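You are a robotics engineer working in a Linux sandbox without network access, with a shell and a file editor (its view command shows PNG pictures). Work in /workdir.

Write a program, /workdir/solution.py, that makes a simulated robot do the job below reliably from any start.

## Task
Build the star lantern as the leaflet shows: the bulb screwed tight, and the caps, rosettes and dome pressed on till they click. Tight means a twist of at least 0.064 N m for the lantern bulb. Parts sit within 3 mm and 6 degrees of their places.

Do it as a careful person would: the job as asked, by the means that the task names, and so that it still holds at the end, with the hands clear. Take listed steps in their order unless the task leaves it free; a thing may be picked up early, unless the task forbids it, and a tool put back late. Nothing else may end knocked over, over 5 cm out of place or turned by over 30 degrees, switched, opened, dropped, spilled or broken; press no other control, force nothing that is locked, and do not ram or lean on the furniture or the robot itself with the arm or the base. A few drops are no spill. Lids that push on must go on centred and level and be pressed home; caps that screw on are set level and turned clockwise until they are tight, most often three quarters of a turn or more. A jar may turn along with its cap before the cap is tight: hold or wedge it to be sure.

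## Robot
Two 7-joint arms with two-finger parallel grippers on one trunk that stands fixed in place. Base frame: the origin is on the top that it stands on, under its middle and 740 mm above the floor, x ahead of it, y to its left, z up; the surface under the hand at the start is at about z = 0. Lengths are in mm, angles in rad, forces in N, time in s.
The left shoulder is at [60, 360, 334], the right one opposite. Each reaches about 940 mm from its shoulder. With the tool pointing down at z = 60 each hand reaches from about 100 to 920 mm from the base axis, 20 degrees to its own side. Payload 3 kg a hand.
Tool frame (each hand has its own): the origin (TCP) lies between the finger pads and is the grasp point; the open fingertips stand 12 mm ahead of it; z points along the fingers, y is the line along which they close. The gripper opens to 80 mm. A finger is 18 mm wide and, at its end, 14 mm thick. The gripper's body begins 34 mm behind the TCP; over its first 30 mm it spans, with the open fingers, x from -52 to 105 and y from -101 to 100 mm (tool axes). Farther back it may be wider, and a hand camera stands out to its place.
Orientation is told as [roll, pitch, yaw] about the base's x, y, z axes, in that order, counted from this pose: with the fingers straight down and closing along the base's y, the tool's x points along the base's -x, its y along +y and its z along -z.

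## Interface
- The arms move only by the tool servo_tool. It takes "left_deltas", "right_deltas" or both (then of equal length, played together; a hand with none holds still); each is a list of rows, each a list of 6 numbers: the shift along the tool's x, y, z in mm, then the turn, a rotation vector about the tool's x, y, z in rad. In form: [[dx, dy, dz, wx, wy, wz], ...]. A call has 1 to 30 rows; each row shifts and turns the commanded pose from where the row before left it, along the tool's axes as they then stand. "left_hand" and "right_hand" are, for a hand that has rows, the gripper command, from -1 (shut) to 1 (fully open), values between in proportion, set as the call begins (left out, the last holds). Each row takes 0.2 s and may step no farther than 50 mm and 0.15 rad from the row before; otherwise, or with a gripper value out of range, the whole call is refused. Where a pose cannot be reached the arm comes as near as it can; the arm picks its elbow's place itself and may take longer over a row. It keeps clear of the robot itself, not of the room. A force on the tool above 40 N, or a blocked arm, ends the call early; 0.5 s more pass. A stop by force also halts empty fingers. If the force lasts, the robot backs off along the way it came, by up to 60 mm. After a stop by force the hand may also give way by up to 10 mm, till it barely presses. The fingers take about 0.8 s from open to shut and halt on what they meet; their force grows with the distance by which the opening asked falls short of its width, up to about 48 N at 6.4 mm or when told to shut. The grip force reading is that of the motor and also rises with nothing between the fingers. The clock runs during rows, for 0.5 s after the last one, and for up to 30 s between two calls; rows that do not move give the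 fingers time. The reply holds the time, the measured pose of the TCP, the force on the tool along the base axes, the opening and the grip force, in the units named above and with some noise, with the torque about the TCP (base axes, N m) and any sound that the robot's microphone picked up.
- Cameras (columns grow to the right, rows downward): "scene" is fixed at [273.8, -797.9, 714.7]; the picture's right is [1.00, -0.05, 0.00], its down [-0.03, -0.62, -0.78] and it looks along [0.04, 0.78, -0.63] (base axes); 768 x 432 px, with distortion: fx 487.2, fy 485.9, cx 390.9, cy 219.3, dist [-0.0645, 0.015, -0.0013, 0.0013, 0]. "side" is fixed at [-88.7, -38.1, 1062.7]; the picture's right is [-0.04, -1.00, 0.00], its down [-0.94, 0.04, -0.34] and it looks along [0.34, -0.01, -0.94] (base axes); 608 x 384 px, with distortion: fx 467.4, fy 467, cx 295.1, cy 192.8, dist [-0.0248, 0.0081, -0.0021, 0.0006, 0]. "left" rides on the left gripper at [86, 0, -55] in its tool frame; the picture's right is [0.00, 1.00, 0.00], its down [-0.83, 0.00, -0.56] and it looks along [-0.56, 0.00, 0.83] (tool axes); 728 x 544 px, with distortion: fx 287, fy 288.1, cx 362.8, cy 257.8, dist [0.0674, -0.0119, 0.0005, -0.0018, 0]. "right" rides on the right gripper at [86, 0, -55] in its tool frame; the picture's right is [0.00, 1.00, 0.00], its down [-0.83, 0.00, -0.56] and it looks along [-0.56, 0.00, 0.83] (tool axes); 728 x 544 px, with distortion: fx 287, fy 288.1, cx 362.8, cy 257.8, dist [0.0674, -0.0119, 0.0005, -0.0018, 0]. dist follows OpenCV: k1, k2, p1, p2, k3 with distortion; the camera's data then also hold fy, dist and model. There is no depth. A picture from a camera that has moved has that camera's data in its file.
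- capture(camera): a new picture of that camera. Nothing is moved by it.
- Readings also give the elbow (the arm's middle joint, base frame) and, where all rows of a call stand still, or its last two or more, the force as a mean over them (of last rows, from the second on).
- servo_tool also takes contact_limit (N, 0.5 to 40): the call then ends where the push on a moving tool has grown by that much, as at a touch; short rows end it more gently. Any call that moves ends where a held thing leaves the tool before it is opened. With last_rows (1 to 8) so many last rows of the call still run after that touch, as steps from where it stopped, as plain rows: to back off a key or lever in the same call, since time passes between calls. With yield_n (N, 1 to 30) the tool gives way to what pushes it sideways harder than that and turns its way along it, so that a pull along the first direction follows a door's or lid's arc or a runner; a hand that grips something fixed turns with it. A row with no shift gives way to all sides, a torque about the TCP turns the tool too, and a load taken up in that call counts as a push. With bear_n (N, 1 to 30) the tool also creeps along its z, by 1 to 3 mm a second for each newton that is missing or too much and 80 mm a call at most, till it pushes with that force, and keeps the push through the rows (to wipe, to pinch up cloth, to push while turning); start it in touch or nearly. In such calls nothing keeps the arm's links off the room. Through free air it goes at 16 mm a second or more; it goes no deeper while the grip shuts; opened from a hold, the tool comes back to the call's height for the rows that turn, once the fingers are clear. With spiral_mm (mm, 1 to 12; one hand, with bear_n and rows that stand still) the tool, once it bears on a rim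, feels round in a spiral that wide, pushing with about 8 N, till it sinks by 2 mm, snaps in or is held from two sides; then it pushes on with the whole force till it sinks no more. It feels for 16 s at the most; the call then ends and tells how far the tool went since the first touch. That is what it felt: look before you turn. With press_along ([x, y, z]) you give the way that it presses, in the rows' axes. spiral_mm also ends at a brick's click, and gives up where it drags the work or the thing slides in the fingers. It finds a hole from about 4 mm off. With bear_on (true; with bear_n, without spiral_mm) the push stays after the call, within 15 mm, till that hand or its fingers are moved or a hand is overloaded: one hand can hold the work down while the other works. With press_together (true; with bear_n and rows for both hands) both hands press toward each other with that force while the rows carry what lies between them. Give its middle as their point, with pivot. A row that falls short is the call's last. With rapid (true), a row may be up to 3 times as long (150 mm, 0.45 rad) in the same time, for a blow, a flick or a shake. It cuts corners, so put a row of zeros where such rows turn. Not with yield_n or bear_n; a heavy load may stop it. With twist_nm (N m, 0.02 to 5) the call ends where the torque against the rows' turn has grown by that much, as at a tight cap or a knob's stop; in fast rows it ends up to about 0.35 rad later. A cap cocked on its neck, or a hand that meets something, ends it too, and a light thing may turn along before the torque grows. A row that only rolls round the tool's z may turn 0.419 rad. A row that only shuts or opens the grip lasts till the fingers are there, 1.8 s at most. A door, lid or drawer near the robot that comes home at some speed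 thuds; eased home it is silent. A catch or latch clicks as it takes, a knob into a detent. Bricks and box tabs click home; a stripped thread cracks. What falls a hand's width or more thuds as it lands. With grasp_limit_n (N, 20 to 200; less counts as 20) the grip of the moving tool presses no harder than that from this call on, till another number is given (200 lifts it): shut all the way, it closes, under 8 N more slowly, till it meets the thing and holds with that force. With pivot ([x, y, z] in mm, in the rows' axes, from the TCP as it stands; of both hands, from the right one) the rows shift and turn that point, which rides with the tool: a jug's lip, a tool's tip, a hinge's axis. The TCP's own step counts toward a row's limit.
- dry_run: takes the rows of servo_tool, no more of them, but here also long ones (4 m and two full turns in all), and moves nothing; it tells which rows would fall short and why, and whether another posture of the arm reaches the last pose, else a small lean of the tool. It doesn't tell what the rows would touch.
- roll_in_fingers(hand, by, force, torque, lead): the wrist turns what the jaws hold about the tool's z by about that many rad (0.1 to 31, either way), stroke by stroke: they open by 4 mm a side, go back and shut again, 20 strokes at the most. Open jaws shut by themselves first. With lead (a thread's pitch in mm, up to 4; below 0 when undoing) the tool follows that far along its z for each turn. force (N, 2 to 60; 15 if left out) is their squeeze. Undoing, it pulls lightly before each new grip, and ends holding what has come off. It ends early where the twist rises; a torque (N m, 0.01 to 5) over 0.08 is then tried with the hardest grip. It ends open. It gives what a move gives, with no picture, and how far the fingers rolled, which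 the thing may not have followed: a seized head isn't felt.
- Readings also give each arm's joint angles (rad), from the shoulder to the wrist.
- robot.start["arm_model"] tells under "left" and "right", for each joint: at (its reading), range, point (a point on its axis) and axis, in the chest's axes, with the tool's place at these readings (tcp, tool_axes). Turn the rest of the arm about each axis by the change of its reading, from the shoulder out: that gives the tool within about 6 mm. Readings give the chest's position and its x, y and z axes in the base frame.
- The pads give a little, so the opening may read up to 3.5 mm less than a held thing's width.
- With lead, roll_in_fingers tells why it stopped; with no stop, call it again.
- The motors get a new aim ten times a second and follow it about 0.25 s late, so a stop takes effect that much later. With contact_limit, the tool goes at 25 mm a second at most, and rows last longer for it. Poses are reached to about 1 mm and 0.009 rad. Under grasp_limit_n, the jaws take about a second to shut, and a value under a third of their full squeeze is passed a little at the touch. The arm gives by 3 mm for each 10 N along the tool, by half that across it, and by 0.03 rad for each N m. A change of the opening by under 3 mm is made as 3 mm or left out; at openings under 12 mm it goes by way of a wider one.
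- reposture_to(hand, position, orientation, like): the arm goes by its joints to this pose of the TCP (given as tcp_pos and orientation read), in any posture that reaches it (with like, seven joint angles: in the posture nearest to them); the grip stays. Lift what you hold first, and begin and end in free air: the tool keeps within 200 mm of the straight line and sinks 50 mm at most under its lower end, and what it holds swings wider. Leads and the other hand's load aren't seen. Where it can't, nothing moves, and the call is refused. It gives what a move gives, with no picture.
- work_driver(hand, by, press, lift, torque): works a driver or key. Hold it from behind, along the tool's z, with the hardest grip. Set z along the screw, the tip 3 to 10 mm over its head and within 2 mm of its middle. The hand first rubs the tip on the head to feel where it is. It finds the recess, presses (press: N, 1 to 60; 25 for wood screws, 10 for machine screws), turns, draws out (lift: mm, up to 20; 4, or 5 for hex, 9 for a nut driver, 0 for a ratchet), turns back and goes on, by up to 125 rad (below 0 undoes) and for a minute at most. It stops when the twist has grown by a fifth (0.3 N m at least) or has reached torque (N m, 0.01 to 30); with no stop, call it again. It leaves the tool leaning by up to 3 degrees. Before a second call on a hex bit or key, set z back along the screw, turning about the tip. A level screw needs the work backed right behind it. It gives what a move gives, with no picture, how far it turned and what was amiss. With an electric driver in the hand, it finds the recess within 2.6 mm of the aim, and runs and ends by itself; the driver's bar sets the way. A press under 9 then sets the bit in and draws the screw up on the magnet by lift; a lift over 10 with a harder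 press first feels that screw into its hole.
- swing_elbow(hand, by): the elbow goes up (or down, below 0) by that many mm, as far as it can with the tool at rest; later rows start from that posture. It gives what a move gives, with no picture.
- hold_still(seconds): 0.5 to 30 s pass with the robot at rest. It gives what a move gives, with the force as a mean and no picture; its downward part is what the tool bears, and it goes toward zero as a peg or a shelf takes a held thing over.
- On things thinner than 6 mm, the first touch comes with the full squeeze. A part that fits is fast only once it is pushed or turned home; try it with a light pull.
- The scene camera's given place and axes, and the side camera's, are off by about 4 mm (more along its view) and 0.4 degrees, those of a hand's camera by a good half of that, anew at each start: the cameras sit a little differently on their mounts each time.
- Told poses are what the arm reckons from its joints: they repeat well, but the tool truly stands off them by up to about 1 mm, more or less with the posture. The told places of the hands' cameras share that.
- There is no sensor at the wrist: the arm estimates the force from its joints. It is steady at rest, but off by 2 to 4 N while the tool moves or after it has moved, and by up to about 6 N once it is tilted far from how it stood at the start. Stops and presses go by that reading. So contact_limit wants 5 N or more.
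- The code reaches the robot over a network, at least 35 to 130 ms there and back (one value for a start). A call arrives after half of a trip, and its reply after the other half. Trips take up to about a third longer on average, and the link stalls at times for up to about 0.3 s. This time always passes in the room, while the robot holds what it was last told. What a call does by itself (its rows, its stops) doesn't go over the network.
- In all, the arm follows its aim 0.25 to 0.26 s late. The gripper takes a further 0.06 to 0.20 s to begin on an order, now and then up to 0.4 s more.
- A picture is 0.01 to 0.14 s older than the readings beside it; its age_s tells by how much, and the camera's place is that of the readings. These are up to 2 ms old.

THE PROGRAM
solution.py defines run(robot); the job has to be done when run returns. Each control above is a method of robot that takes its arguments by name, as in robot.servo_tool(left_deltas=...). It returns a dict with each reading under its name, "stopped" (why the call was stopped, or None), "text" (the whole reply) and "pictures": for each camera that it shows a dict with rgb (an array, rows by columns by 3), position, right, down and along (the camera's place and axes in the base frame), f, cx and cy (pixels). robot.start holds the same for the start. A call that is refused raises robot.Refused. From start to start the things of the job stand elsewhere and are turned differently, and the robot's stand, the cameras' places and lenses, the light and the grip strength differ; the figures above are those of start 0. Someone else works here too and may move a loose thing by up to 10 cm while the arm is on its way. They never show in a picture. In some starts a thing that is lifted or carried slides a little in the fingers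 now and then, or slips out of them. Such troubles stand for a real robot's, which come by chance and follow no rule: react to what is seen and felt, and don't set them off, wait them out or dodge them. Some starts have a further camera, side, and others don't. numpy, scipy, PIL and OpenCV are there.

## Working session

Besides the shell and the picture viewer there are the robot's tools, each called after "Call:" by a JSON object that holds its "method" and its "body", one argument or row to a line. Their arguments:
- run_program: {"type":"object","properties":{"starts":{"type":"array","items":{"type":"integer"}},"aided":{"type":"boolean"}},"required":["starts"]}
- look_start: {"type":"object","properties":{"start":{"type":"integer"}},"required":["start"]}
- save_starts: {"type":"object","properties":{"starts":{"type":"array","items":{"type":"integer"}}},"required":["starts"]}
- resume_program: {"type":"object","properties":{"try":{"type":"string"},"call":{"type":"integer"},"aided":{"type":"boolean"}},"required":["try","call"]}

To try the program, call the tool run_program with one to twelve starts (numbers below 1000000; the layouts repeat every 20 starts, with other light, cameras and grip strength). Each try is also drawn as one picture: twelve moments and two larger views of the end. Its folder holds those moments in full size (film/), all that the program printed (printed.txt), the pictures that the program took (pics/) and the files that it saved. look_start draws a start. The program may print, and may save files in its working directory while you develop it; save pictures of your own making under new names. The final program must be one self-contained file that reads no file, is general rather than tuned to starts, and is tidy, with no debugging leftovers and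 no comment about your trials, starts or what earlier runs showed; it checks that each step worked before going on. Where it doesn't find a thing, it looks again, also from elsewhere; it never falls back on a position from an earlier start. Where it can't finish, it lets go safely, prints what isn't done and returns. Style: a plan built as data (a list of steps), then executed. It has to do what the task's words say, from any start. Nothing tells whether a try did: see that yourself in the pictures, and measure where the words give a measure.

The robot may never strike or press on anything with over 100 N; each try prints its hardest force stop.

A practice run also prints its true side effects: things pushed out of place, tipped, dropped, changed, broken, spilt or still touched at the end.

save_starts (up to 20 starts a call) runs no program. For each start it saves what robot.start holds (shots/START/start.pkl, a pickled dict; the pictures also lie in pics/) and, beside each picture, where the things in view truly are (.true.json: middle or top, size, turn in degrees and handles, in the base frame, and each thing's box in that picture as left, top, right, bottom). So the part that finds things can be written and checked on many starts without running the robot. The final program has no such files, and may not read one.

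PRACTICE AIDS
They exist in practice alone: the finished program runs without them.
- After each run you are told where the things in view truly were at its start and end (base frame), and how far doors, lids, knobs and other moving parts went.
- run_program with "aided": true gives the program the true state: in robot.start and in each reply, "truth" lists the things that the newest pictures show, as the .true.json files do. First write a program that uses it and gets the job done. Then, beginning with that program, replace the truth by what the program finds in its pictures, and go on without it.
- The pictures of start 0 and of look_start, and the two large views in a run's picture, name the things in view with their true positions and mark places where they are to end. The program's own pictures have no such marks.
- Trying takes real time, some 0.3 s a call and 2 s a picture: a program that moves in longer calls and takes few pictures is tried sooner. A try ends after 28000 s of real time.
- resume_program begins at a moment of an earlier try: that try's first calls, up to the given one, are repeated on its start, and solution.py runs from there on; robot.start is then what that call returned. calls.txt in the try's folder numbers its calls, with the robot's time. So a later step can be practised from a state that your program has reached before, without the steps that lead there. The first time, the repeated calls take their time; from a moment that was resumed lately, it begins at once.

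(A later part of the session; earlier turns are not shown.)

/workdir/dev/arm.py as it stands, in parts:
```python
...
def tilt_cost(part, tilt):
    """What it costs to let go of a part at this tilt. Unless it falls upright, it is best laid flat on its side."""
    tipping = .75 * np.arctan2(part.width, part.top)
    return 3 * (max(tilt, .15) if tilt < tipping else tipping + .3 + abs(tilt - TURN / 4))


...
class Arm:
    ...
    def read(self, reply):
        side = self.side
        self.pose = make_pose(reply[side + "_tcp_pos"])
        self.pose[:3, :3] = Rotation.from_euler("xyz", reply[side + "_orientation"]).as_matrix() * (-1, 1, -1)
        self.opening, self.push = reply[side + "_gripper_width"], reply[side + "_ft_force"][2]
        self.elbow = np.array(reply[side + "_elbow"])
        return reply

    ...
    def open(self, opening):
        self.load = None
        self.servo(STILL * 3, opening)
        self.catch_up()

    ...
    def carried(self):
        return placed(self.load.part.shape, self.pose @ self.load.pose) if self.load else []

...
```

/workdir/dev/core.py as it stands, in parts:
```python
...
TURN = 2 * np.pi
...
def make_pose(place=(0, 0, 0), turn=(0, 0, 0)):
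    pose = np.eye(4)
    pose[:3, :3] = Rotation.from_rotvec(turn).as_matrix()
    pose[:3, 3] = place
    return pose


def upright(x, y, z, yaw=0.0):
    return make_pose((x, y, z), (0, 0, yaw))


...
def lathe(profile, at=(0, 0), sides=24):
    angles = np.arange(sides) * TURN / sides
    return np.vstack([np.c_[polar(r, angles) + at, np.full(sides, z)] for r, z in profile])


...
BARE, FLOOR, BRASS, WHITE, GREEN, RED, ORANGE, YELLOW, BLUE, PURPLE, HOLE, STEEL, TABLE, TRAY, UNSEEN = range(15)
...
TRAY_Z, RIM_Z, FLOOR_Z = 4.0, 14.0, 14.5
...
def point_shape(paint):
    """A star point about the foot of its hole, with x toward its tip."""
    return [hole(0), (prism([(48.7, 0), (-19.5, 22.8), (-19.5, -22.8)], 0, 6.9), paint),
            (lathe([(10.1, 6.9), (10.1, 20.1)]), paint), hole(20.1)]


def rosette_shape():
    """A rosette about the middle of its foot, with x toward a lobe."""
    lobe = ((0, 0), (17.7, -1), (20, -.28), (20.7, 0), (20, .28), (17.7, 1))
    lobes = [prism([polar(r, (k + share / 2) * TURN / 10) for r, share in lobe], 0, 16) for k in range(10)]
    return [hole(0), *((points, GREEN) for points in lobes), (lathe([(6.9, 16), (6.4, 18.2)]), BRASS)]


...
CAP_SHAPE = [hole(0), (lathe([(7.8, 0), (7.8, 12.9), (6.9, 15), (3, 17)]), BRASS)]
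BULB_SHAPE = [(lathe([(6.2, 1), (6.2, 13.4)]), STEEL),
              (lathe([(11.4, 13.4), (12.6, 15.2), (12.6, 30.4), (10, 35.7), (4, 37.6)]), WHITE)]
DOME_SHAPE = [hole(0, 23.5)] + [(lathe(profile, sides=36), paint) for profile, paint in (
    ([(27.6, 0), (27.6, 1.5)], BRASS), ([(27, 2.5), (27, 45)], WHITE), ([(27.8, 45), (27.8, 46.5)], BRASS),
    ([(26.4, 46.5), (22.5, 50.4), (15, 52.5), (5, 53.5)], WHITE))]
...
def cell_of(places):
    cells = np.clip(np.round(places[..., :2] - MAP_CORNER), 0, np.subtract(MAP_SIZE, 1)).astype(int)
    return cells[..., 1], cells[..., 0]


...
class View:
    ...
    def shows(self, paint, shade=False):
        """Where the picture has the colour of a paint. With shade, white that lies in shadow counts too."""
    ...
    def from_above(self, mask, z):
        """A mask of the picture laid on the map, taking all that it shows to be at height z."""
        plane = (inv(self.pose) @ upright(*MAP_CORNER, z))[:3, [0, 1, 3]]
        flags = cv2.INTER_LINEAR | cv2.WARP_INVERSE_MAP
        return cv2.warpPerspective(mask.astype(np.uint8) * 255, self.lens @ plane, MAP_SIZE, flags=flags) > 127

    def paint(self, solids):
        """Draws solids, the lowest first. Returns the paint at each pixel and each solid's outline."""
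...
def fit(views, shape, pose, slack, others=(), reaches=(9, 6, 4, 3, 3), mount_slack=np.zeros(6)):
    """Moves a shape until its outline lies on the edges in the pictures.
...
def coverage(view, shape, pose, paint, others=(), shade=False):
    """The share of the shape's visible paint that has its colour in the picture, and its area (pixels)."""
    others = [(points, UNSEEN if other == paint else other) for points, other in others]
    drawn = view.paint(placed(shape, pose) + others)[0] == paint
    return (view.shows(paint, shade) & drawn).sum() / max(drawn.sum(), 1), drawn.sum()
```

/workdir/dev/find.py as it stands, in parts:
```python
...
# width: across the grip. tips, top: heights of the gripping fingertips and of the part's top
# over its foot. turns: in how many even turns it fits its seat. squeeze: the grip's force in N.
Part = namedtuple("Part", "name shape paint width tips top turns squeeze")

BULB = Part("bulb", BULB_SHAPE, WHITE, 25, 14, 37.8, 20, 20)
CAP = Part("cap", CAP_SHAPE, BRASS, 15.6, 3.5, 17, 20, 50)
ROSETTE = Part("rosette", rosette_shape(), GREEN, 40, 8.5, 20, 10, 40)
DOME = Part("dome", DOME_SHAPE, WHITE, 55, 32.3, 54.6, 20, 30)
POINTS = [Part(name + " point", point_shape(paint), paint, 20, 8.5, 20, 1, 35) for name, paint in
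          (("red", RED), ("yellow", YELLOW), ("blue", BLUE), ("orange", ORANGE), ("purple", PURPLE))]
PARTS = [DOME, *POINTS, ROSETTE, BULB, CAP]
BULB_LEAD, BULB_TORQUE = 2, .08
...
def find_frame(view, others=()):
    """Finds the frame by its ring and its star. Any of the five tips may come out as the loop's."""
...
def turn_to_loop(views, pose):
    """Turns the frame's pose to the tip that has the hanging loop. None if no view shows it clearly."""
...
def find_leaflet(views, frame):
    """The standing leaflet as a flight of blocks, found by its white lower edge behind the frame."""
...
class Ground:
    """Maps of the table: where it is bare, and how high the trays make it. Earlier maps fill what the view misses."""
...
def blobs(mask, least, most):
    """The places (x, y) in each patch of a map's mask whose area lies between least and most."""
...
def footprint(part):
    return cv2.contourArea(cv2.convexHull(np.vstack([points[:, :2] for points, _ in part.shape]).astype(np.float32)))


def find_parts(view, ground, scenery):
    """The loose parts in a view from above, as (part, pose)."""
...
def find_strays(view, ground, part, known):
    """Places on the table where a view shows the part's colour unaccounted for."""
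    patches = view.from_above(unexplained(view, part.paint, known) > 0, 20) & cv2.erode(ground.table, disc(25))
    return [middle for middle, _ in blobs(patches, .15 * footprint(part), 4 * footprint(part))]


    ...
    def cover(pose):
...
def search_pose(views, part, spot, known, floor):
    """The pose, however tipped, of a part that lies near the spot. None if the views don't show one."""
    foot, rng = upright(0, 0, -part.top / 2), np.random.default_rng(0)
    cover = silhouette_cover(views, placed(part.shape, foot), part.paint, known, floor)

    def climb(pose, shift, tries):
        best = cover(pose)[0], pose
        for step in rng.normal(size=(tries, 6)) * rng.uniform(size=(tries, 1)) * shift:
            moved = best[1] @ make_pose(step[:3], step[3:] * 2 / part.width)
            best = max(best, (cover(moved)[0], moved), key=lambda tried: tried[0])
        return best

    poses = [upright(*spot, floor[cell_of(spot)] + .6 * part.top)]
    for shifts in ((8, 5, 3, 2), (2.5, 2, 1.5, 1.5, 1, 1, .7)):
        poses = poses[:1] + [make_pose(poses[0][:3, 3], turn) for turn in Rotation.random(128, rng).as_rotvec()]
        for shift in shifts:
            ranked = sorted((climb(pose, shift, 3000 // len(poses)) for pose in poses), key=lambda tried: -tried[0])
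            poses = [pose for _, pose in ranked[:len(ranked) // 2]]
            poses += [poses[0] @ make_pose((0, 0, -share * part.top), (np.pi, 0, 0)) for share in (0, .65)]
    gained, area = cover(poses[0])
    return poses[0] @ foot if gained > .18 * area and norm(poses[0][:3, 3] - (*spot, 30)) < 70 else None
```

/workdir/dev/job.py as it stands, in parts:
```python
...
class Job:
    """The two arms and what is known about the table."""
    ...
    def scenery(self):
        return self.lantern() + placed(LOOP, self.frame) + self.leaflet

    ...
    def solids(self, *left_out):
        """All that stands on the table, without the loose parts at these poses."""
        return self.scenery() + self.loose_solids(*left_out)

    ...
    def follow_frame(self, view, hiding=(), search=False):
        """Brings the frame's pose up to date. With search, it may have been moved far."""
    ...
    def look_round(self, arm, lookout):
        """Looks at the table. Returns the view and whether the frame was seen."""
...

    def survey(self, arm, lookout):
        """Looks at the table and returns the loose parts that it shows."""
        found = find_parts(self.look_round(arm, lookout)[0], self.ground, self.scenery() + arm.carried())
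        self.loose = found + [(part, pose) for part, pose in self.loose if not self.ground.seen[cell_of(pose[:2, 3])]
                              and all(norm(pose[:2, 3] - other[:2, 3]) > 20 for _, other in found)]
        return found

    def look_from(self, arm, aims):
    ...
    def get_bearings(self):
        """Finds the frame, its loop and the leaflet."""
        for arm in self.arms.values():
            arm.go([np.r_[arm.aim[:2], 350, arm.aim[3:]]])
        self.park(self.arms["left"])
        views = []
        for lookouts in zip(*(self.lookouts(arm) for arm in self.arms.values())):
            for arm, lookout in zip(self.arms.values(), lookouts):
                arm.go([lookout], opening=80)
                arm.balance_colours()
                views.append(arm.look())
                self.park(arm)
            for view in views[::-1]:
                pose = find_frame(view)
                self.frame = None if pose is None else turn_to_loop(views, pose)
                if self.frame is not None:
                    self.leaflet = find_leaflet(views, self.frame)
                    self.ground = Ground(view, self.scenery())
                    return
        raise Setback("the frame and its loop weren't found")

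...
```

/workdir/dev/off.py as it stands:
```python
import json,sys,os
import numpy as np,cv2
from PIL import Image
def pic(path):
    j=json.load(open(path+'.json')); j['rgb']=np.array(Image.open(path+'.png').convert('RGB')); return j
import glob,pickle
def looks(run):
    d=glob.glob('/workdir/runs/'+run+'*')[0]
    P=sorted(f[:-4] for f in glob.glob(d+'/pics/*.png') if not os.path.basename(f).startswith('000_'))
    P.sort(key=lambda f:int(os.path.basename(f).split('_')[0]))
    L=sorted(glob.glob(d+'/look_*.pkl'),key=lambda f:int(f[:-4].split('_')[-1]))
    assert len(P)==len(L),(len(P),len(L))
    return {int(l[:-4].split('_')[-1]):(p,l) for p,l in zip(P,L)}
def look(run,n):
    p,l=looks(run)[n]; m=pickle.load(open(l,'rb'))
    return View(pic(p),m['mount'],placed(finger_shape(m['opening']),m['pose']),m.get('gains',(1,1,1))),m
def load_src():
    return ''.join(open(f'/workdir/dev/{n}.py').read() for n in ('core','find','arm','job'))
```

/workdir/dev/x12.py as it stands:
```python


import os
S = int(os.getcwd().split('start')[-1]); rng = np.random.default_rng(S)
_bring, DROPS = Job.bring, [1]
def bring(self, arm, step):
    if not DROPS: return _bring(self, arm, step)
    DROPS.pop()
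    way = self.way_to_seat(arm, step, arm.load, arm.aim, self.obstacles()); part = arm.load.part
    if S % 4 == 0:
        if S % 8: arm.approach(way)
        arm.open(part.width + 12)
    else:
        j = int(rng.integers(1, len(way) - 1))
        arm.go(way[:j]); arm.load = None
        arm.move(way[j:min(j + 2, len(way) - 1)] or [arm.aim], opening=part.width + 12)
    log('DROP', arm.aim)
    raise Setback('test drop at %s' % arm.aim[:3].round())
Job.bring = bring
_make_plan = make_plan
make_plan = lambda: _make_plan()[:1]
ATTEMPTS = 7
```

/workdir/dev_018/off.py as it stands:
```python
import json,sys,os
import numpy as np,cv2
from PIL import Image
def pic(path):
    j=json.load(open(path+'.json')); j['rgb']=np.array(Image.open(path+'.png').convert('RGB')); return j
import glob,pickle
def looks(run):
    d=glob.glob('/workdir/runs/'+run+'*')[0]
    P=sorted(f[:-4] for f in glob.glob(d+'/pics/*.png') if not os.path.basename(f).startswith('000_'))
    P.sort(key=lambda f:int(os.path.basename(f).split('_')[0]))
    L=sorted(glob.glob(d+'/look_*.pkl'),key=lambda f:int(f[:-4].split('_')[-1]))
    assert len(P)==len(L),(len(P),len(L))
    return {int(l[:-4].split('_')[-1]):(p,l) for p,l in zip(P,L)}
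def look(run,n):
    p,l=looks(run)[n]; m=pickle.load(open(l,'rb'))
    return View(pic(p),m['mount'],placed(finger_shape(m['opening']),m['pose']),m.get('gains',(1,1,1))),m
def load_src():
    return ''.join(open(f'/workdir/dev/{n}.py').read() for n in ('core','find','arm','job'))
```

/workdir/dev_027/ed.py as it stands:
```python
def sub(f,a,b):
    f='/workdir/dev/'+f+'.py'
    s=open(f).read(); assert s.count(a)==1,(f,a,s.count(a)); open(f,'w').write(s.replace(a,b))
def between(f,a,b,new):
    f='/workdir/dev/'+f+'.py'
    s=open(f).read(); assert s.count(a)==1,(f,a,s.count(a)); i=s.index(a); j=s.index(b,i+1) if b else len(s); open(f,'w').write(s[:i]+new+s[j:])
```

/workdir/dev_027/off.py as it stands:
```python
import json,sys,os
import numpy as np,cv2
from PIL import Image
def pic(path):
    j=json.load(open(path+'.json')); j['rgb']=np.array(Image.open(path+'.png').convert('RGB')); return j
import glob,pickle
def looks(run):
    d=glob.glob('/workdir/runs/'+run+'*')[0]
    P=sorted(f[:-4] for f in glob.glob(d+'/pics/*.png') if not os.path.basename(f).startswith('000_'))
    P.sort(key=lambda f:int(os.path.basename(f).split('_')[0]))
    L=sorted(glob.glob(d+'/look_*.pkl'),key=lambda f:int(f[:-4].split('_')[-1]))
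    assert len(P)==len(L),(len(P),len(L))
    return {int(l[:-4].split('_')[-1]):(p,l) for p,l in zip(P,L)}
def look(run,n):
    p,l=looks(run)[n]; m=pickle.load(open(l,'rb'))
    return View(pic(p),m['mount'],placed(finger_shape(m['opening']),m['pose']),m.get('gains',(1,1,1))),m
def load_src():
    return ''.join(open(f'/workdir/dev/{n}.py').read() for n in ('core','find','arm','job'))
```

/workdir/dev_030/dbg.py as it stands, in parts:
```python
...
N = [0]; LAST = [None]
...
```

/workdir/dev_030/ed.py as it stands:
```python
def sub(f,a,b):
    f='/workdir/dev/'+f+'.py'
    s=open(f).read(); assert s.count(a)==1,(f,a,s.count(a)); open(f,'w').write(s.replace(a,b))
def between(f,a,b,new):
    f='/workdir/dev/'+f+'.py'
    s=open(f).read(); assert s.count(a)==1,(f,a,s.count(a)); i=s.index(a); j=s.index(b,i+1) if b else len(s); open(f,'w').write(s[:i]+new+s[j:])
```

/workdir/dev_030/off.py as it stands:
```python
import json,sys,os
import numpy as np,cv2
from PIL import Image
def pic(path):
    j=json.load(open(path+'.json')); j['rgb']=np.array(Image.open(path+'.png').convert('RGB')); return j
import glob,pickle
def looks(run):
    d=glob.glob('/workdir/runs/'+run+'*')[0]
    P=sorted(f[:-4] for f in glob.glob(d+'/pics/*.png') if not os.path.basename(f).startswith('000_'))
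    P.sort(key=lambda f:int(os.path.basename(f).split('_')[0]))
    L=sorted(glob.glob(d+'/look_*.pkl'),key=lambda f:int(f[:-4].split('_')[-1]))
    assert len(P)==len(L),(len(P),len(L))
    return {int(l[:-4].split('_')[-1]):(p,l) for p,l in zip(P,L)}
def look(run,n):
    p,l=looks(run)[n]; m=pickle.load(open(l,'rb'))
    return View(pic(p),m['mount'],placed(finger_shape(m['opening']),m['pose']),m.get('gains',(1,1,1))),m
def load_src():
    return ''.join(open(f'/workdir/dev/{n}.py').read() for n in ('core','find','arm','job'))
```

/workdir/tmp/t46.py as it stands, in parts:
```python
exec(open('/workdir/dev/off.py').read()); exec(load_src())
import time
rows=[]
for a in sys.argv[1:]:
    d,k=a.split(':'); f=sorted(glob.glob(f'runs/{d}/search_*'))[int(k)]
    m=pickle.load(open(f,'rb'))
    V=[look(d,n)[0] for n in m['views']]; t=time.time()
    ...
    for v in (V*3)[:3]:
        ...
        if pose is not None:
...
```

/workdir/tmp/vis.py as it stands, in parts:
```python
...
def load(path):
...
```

View /workdir/tmp/v.png

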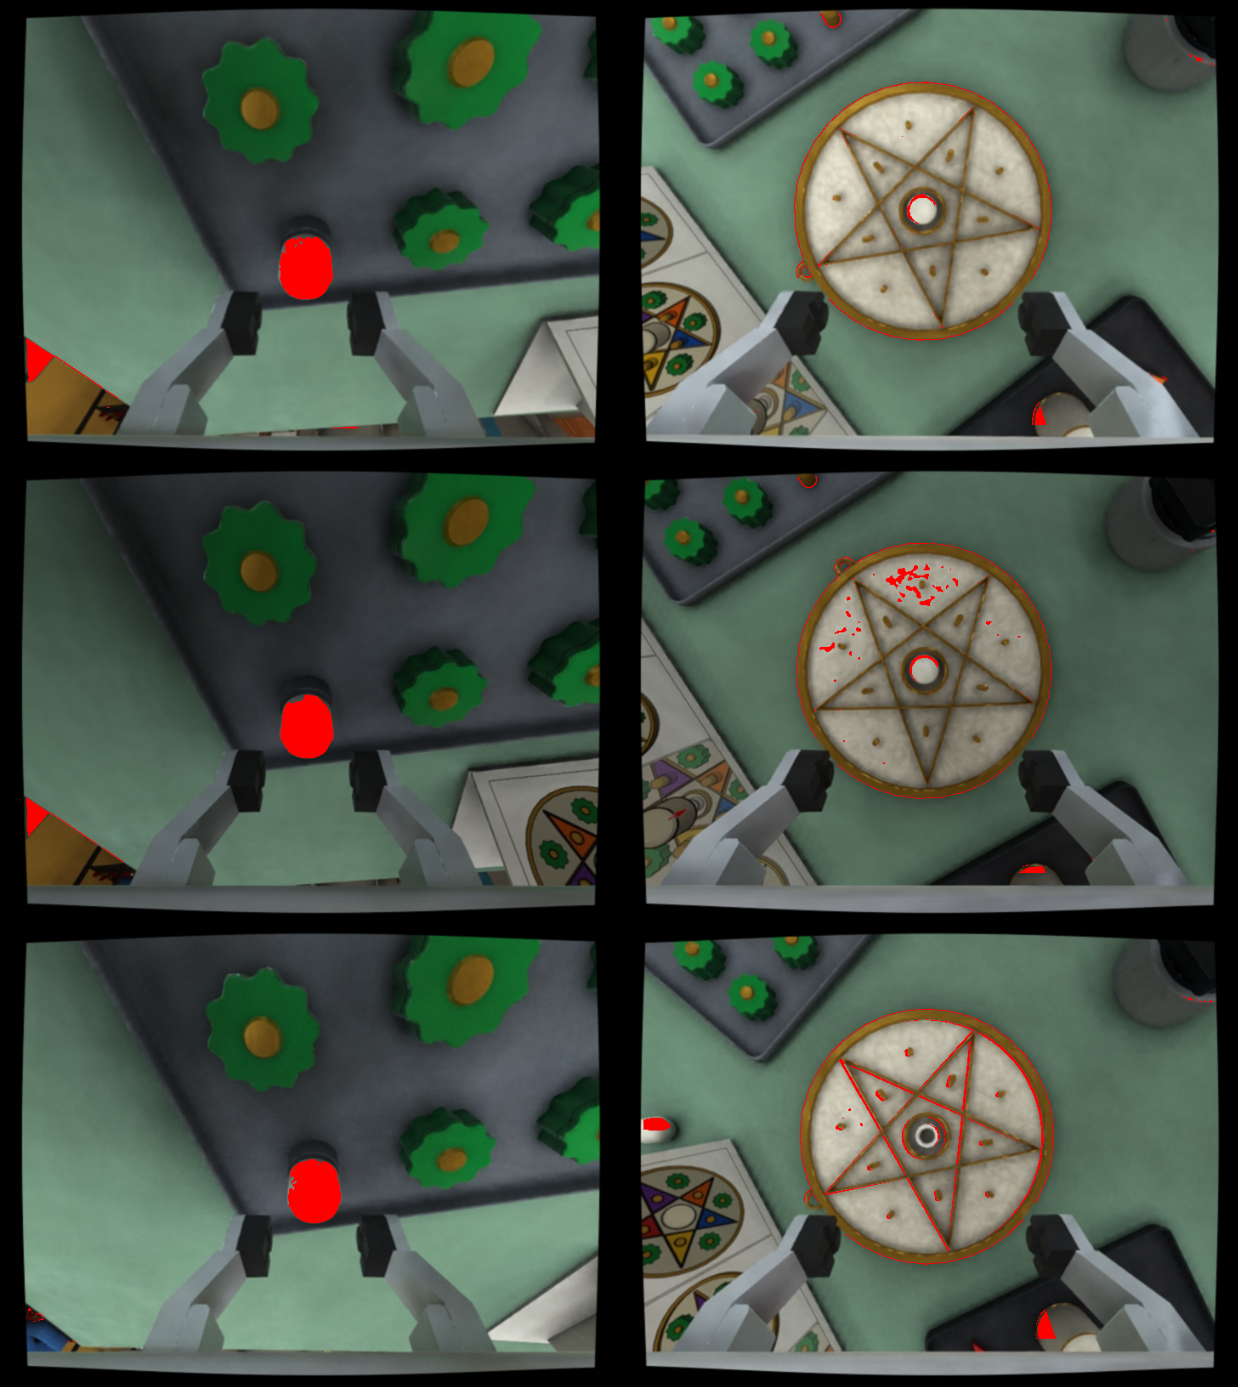

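```bash
cd /workdir && python3 - <<'E'
exec(open('/workdir/dev/ed.py').read())
sub('find','''# over its foot. turns: in how many even turns it fits its seat. squeeze: the grip's force in N.
Part = namedtuple("Part", "name shape paint width tips top turns squeeze")

BULB = Part("bulb", BULB_SHAPE, WHITE, 25, 14, 37.8, 20, 20)
CAP = Part("cap", CAP_SHAPE, BRASS, 15.6, 3.5, 17, 20, 50)
ROSETTE = Part("rosette", rosette_shape(), GREEN, 40, 8.5, 20, 10, 40)
DOME = Part("dome", DOME_SHAPE, WHITE, 55, 32.3, 54.6, 20, 30)
POINTS = [Part(name + " point", point_shape(paint), paint, 20, 8.5, 20, 1, 35) for name, paint in
''','''# over its foot. turns: in how many even turns it fits its seat. squeeze: the grip's force in N.
# steady: the tilt from which it still falls back on its foot.
Part = namedtuple("Part", "name shape paint width tips top turns squeeze steady")

BULB = Part("bulb", BULB_SHAPE, WHITE, 25, 14, 37.8, 20, 20, .2)
CAP = Part("cap", CAP_SHAPE, BRASS, 15.6, 3.5, 17, 20, 50, .56)
ROSETTE = Part("rosette", rosette_shape(), GREEN, 40, 8.5, 20, 10, 40, .83)
DOME = Part("dome", DOME_SHAPE, WHITE, 55, 32.3, 54.6, 20, 30, .59)
POINTS = [Part(name + " point", point_shape(paint), paint, 20, 8.5, 20, 1, 35, .59) for name, paint in
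''')
sub('arm','''    tipping = .75 * np.arctan2(part.width, part.top)
    return 3 * (max(tilt, .15) if tilt < tipping else tipping + .3 + abs(tilt - TURN / 4))''',
'''    if tilt < part.steady:
        return 3 * max(tilt, part.steady / 4)
    return 3 * (max(part.steady, .6) + .3 + abs(tilt - TURN / 4))''')
sub('find','''    gained, area = cover(poses[0])
    return poses[0] @ foot if gained > .18 * area and norm(poses[0][:3, 3] - (*spot, 30)) < 70 else None
''','''    pose, (gained, area) = poses[0], cover(poses[0])
    lies_on_table = abs(pose[2, 2]) < .3 and pose[2, 3] < TRAY_Z + part.width / 2 + 2
    if lies_on_table:
        pose = pose @ make_pose(turn=pose[2, 2] * np.cross(pose[2, :3], (0, 0, 1)))
    return pose @ foot if gained > .18 * area and norm(pose[:3, 3] - (*spot, 30)) < 70 else None
''')
sub('job','''    def survey(self, arm, lookout):
        """Looks at the table and returns the loose parts that it shows."""
        found = find_parts(self.look_round(arm, lookout)[0], self.ground, self.scenery() + arm.carried())
        self.loose = found + [(part, pose) for part, pose in self.loose if not self.ground.seen[cell_of(pose[:2, 3])]
                              and all(norm(pose[:2, 3] - other[:2, 3]) > 20 for _, other in found)]
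        return found
''','''    def note_parts(self, view, hiding=()):
        """Puts the loose parts that the latest view shows on the map, and returns them."""
        found = find_parts(view, self.ground, self.scenery() + list(hiding))
        self.loose = found + [(part, pose) for part, pose in self.loose if not self.ground.seen[cell_of(pose[:2, 3])]
                              and all(norm(pose[:2, 3] - other[:2, 3]) > 20 for _, other in found)]
        return found

    def survey(self, arm, lookout):
        return self.note_parts(self.look_round(arm, lookout)[0], arm.carried())
''')
sub('job','''        """Finds the frame, its loop and the leaflet."""''','''        """Finds the frame, its loop, the leaflet and what lies in the trays."""''')
sub('job','''                    self.ground = Ground(view, self.scenery())
                    return
''','''                    for each in views:
                        self.ground = Ground(each, self.scenery(), self.ground)
                        self.note_parts(each)
                    return
''')
sub('core','(lathe([(6.2, 1), (6.2, 13.4)]), STEEL)','(lathe([(5.8, 1), (5.8, 13.4)]), STEEL)')
E
./mk.sh dev/x12.py; python3 tmp/t46.py 034_start5:1 034_start7:2 034_start6:1 034_start2:1 033_start6:0
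cat > tmp/t49.py <<'E'
exec(open('/workdir/dev/off.py').read()); exec(load_src())
for s in (2,4,5,6,7,12):
    d=f'034_start{s}'; L=sorted(looks(d)); V=[look(d,n)[0] for n in L[:2]]
    J=Job.__new__(Job); J.done,J.loose,J.ground=[],[],None
    J.frame=turn_to_loop(V,find_frame(V[1])); J.leaflet=find_leaflet(V,J.frame)
    for v in V: J.ground=Ground(v,J.scenery(),J.ground); J.note_parts(v)
    a=len(J.loose)
    for n in L[2:]:
        v,m=look(d,n)
        if m['pose'][2,3]>290: J.ground=Ground(v,J.scenery(),J.ground); last=v
        elif m['opening']<50: break
    J.note_parts(last)
    print(s,a,len(J.loose),[T[:2,3].round() for p,T in J.loose if p is DOME])
    if s in (4,12):
        m=pickle.load(open(sorted(glob.glob(f'runs/{d}/search_*'))[0],'rb')); v=look(d,L[L.index(m['views'][0])-1])[0]
        J.follow_frame(v); J.ground=Ground(v,J.scenery(),J.ground); print('  strays',find_strays(v,J.ground,BULB,J.solids()))
E
python3 tmp/t49.py
```

```text
1606 solution.py
034_start5 080 (array([ 600.7, -391.1,   12.4]), array([1.  , 0.01, 0.  ])) 8
034_start7 105 (array([ 382.5, -570.3,   12.5]), array([-0.9 ,  0.43,  0.  ])) 8
034_start6 081 (array([ 439.3, -138.6,   -0.8]), array([-0.08, -0.09,  0.99])) 8
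034_start2 088 (array([ 502.4, -343.5,   37.4]), array([ 0.06, -0.38, -0.92])) 8
033_start6 056 (array([ 368.7, -221.7,   16.5]), array([0.88, 0.48, 0.  ])) 8
2 11 11 []
4 11 11 []
  strays [array([306.47294939, 227.82198953])]
5 11 11 []
6 11 11 []
7 11 11 []
12 11 11 []
  strays [array([341.28395062, 221.32627866])]
```

```bash
cd /workdir && sed -i 's/for n in L\[:2\]/for n in L[1:4:2]/; s/for n in L\[2:\]/for n in L[4:]/; s/find_frame(V\[1\])/(lambda a,b: a if a is not None else b)(find_frame(V[1]),find_frame(V[0]))/' tmp/t49.py && python3 tmp/t49.py
```

```text
2 17 17 [array([298., 274.])]
4 17 17 [array([316., 260.])]
  strays []
5 17 17 [array([298., 258.])]
6 17 17 [array([306., 255.])]
7 16 16 []
12 17 17 [array([325., 247.])]
  strays []
```

```bash
cd /workdir && cat > tmp/t50.py <<'E'
exec(open('/workdir/dev/off.py').read()); exec(load_src())
d='034_start7'; L=sorted(looks(d)); V=[look(d,n)[0] for n in L[1:4:2]]
J=Job.__new__(Job); J.done,J.loose,J.ground=[],[],None
J.frame=turn_to_loop(V,find_frame(V[0])); J.leaflet=find_leaflet(V,J.frame)
v=V[1]; g=Ground(v,J.scenery()); part=DOME; others=J.scenery()
mask, area = v.shows(part.paint) & (v.paint(others)[0] == BARE), footprint(part)
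for middle, rim in blobs(v.from_above(mask, TRAY_Z + .6 * part.top), .2 * area, 4.5 * area):
    f=fit([v], part.shape, upright(*middle, 4, 0), (8, 8, 0, 0, 0, .2), others)
    print(middle, cv2.contourArea(rim.astype(np.int32))/area, norm(rim-middle,axis=1).max()/np.sqrt(area), f.share, coverage(v, part.shape, f.pose, part.paint, others))
im=v.rgb.astype(np.uint8)[...,::-1].copy(); im2=im.copy(); im2[mask]=(0,0,255); cv2.imwrite('tmp/v.png',np.hstack([im,im2]))
E
python3 tmp/t50.py
```

```text
Traceback (most recent call last):
  File "/workdir/tmp/t50.py", line 4, in <module>
    J.frame=turn_to_loop(V,find_frame(V[0])); J.leaflet=find_leaflet(V,J.frame)
                                                        ~~~~~~~~~~~~^^^^^^^^^^^
  File "<string>", line 397, in find_leaflet
  File "<string>", line 158, in placed
  File "<string>", line 56, in apply
TypeError: 'NoneType' object is not subscriptable
```

View /workdir/tmp/v.png

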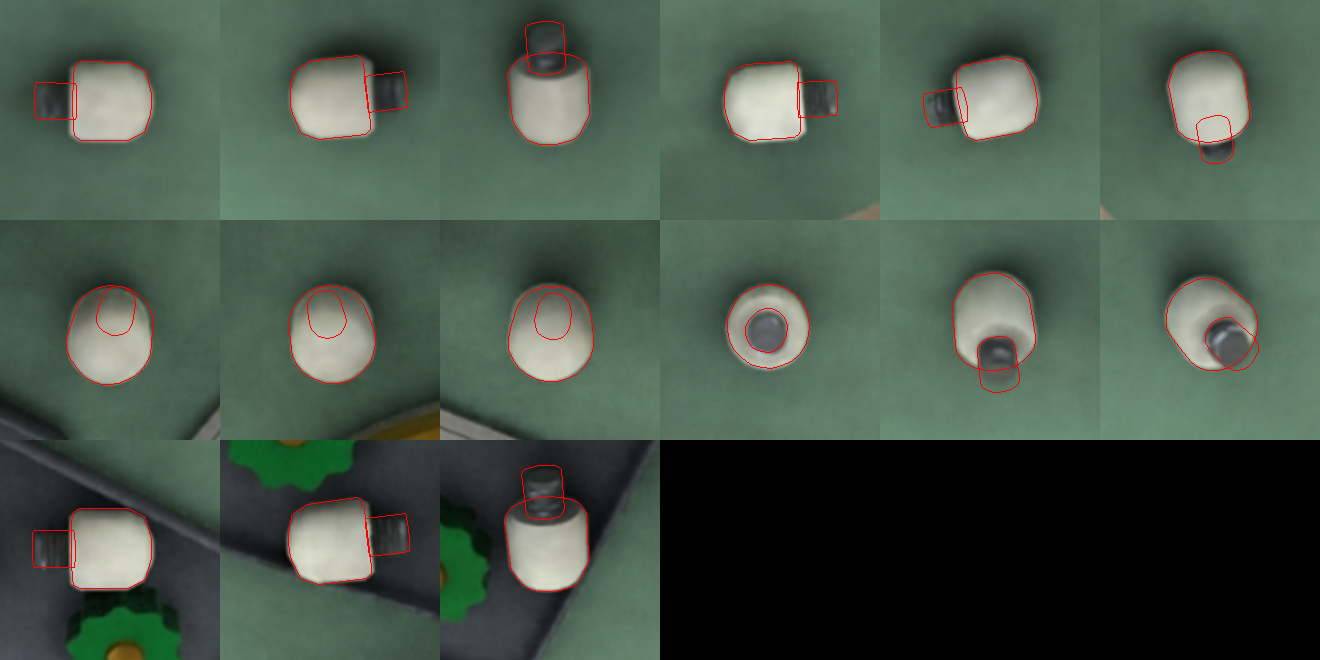

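```bash
cd /workdir && sed -i 's/find_frame(V\[0\])/find_frame(V[1])/' tmp/t50.py && python3 tmp/t50.py
```

```text
[101.54899579 373.80608196] 1.7038958521101168 1.1412883463150472 0.05 (np.float64(0.8324652777777778), np.int64(2304))
[323.95211168 249.16322083] 1.1713249061092263 0.649905487671538 0.5072463768115942 (np.float64(0.9916317991631799), np.int64(1673))
```

View /workdir/tmp/v.png

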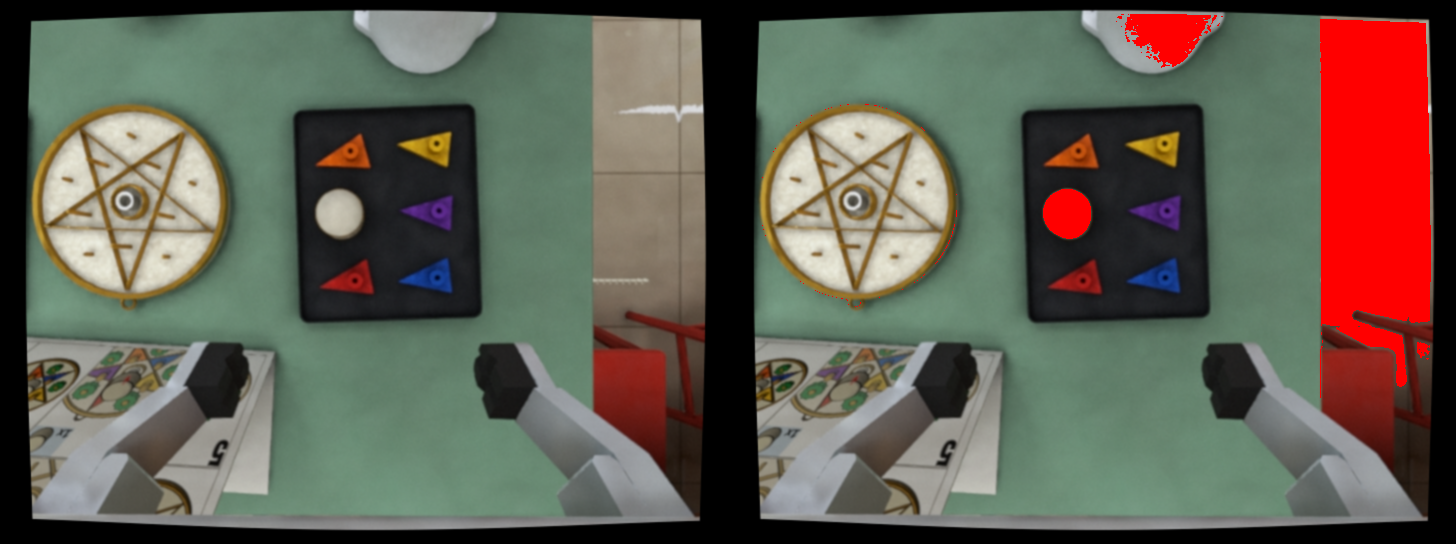

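```bash
cd /workdir && cat > tmp/t51.py <<'E'
exec(open('/workdir/dev/off.py').read()); exec(load_src())
from multiprocessing import Pool
cv2.setNumThreads(1)
def one(d):
    d=os.path.basename(d)
    try: LL=looks(d)
    except AssertionError: return d,None
    out=[]
    for n in sorted(LL):
        m=pickle.load(open(LL[n][1],'rb'))
        if m['side']!='left' or m['pose'][2,3]<290 or m['load']: continue
        v=look(d,n)[0]; part=DOME; area=footprint(part)
        for middle, rim in blobs(v.from_above(v.shows(WHITE), TRAY_Z + .6 * part.top), .5 * area, 2.5 * area):
            if not (200<middle[0]<450 and 170<middle[1]<420): continue
            radii=norm(rim-middle,axis=1); tip=rim[np.argmax(radii)]-middle
            f=fit([v], part.shape, upright(*middle, 4, np.arctan2(tip[1],tip[0])), (8, 8, 0, 0, 0, .2), [])
            out.append(round(f.share,2))
    return d,out
with Pool(2) as p:
    for d,o in p.imap(one,sorted(glob.glob('runs/02[567]_start*'))+['runs/034_start7']): print(d[4:],o and ' '.join(map(str,o)))
E
python3 tmp/t51.py
```

```text
start100 0.84 0.65 0.78 0.68 0.74 0.76 0.74 0.74 0.75 0.68 0.57 0.7 0.57 0.92 0.93 0.94 0.88 0.94
start103 0.5 0.49 0.51 0.66 0.62 0.59 0.6
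start105 0.48 0.51 0.61 0.59 0.41 0.41 0.51 0.49 0.52 0.55 0.51 0.61 0.63 0.57 0.56 0.58
start110 0.45 0.53 0.55 0.51 0.41 0.45 0.35 0.51 0.53 0.43 0.45 0.47
start111 0.5 0.51 0.52 0.51 0.54 0.53 0.62
start112 0.57 0.53 0.68 0.59 0.59 0.58 0.64
start113 0.56 0.53 0.56 0.52 0.56 0.49 0.47
start114 0.59 0.61 0.58 0.54 0.46 0.5 0.49 0.54 0.92 0.84 0.9 0.86
start115 0.59 0.68 0.65 0.57 0.55 0.6 0.6 0.57
start116 0.54 0.54 0.48 0.53 0.52 0.57 0.56 0.57
start117 0.52 0.51 0.52 0.58 0.56 0.54 0.69
start118 0.54 0.57 0.61 0.68 0.69 0.69 0.72
start119 0.56 0.36 0.15 0.27 0.62 0.22 0.18 0.22 0.62 0.38 0.17 0.61 0.29 0.1 0.62 0.26 0.18 0.65 0.28 0.14 0.65 0.27 0.26 0.68 0.29 0.28 0.57 0.22 0.17 0.65 0.17
start120 0.51 0.56 0.55 0.63 0.62 0.63 0.59 0.88 0.85 0.91 0.93
start121 0.61 0.58 0.56 0.52 0.47 0.46 0.59
start122 0.71 0.72 0.63 0.61 0.61 0.59 0.6
start123 0.74 0.71 0.79 0.57 0.56 0.58 0.58
start124 0.58 0.6 0.52 0.66 0.64 0.57 0.58
start125 0.64 0.51 0.56 0.48 0.53 0.51 0.55
start126 0.63 0.61 0.53 0.63 0.64 0.51 0.55
start127 0.61 0.64 0.6 0.62 0.55 0.57 0.65
start128 0.47 0.21 0.14 0.31 0.52 0.27 0.17 0.3 0.51 0.11 0.56 0.12 0.51 0.22 0.16 0.26 0.5 0.3 0.11 0.24 0.62 0.13 0.55 0.13 0.89 0.25 0.14 0.14 0.85 0.16 0.97 0.22 0.15 0.94 0.26 0.11
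start129 0.53 0.64 0.55 0.7 0.6 0.6 0.6 0.59
start130 0.75 0.63 0.71 0.55 0.51 0.52 0.53
start131 0.54 0.54 0.46 0.55 0.52 0.6 0.55 0.62 0.54 0.64
start132 0.54 0.5 0.52 0.55 0.55 0.55 0.49 0.66 0.55 0.66 0.62
start133 0.53 0.57 0.59 0.48 0.55 0.43 0.65
start134 0.47 0.52 0.44 0.6 0.45 0.56 0.53 0.87 0.91 0.88 0.88
start135 0.72 0.63 0.6 0.55 0.58 0.61 0.62
start136 0.59 0.59 0.58 0.54 0.61 0.61 0.67
start137 0.74 0.68 0.6 0.62 0.64 0.59 0.61
start138 0.56 0.51 0.49 0.52 0.53 0.53 0.41
start139 0.62 0.29 0.15 0.64 0.08 0.16 0.6 0.32 0.22 0.59 0.31 0.15 0.54 0.2 0.13 0.57 0.23 0.21 0.55 0.22 0.13 0.51 0.22 0.12 0.51 0.3 0.19 0.57 0.21 0.17 0.58 0.14 0.2
start140 0.73 0.77 0.75 0.71 0.58 0.7 0.61 0.57 0.66 0.66 0.62 0.63 0.65 0.6 0.95 0.91 0.94 1.0
start7 0.48 0.38
```

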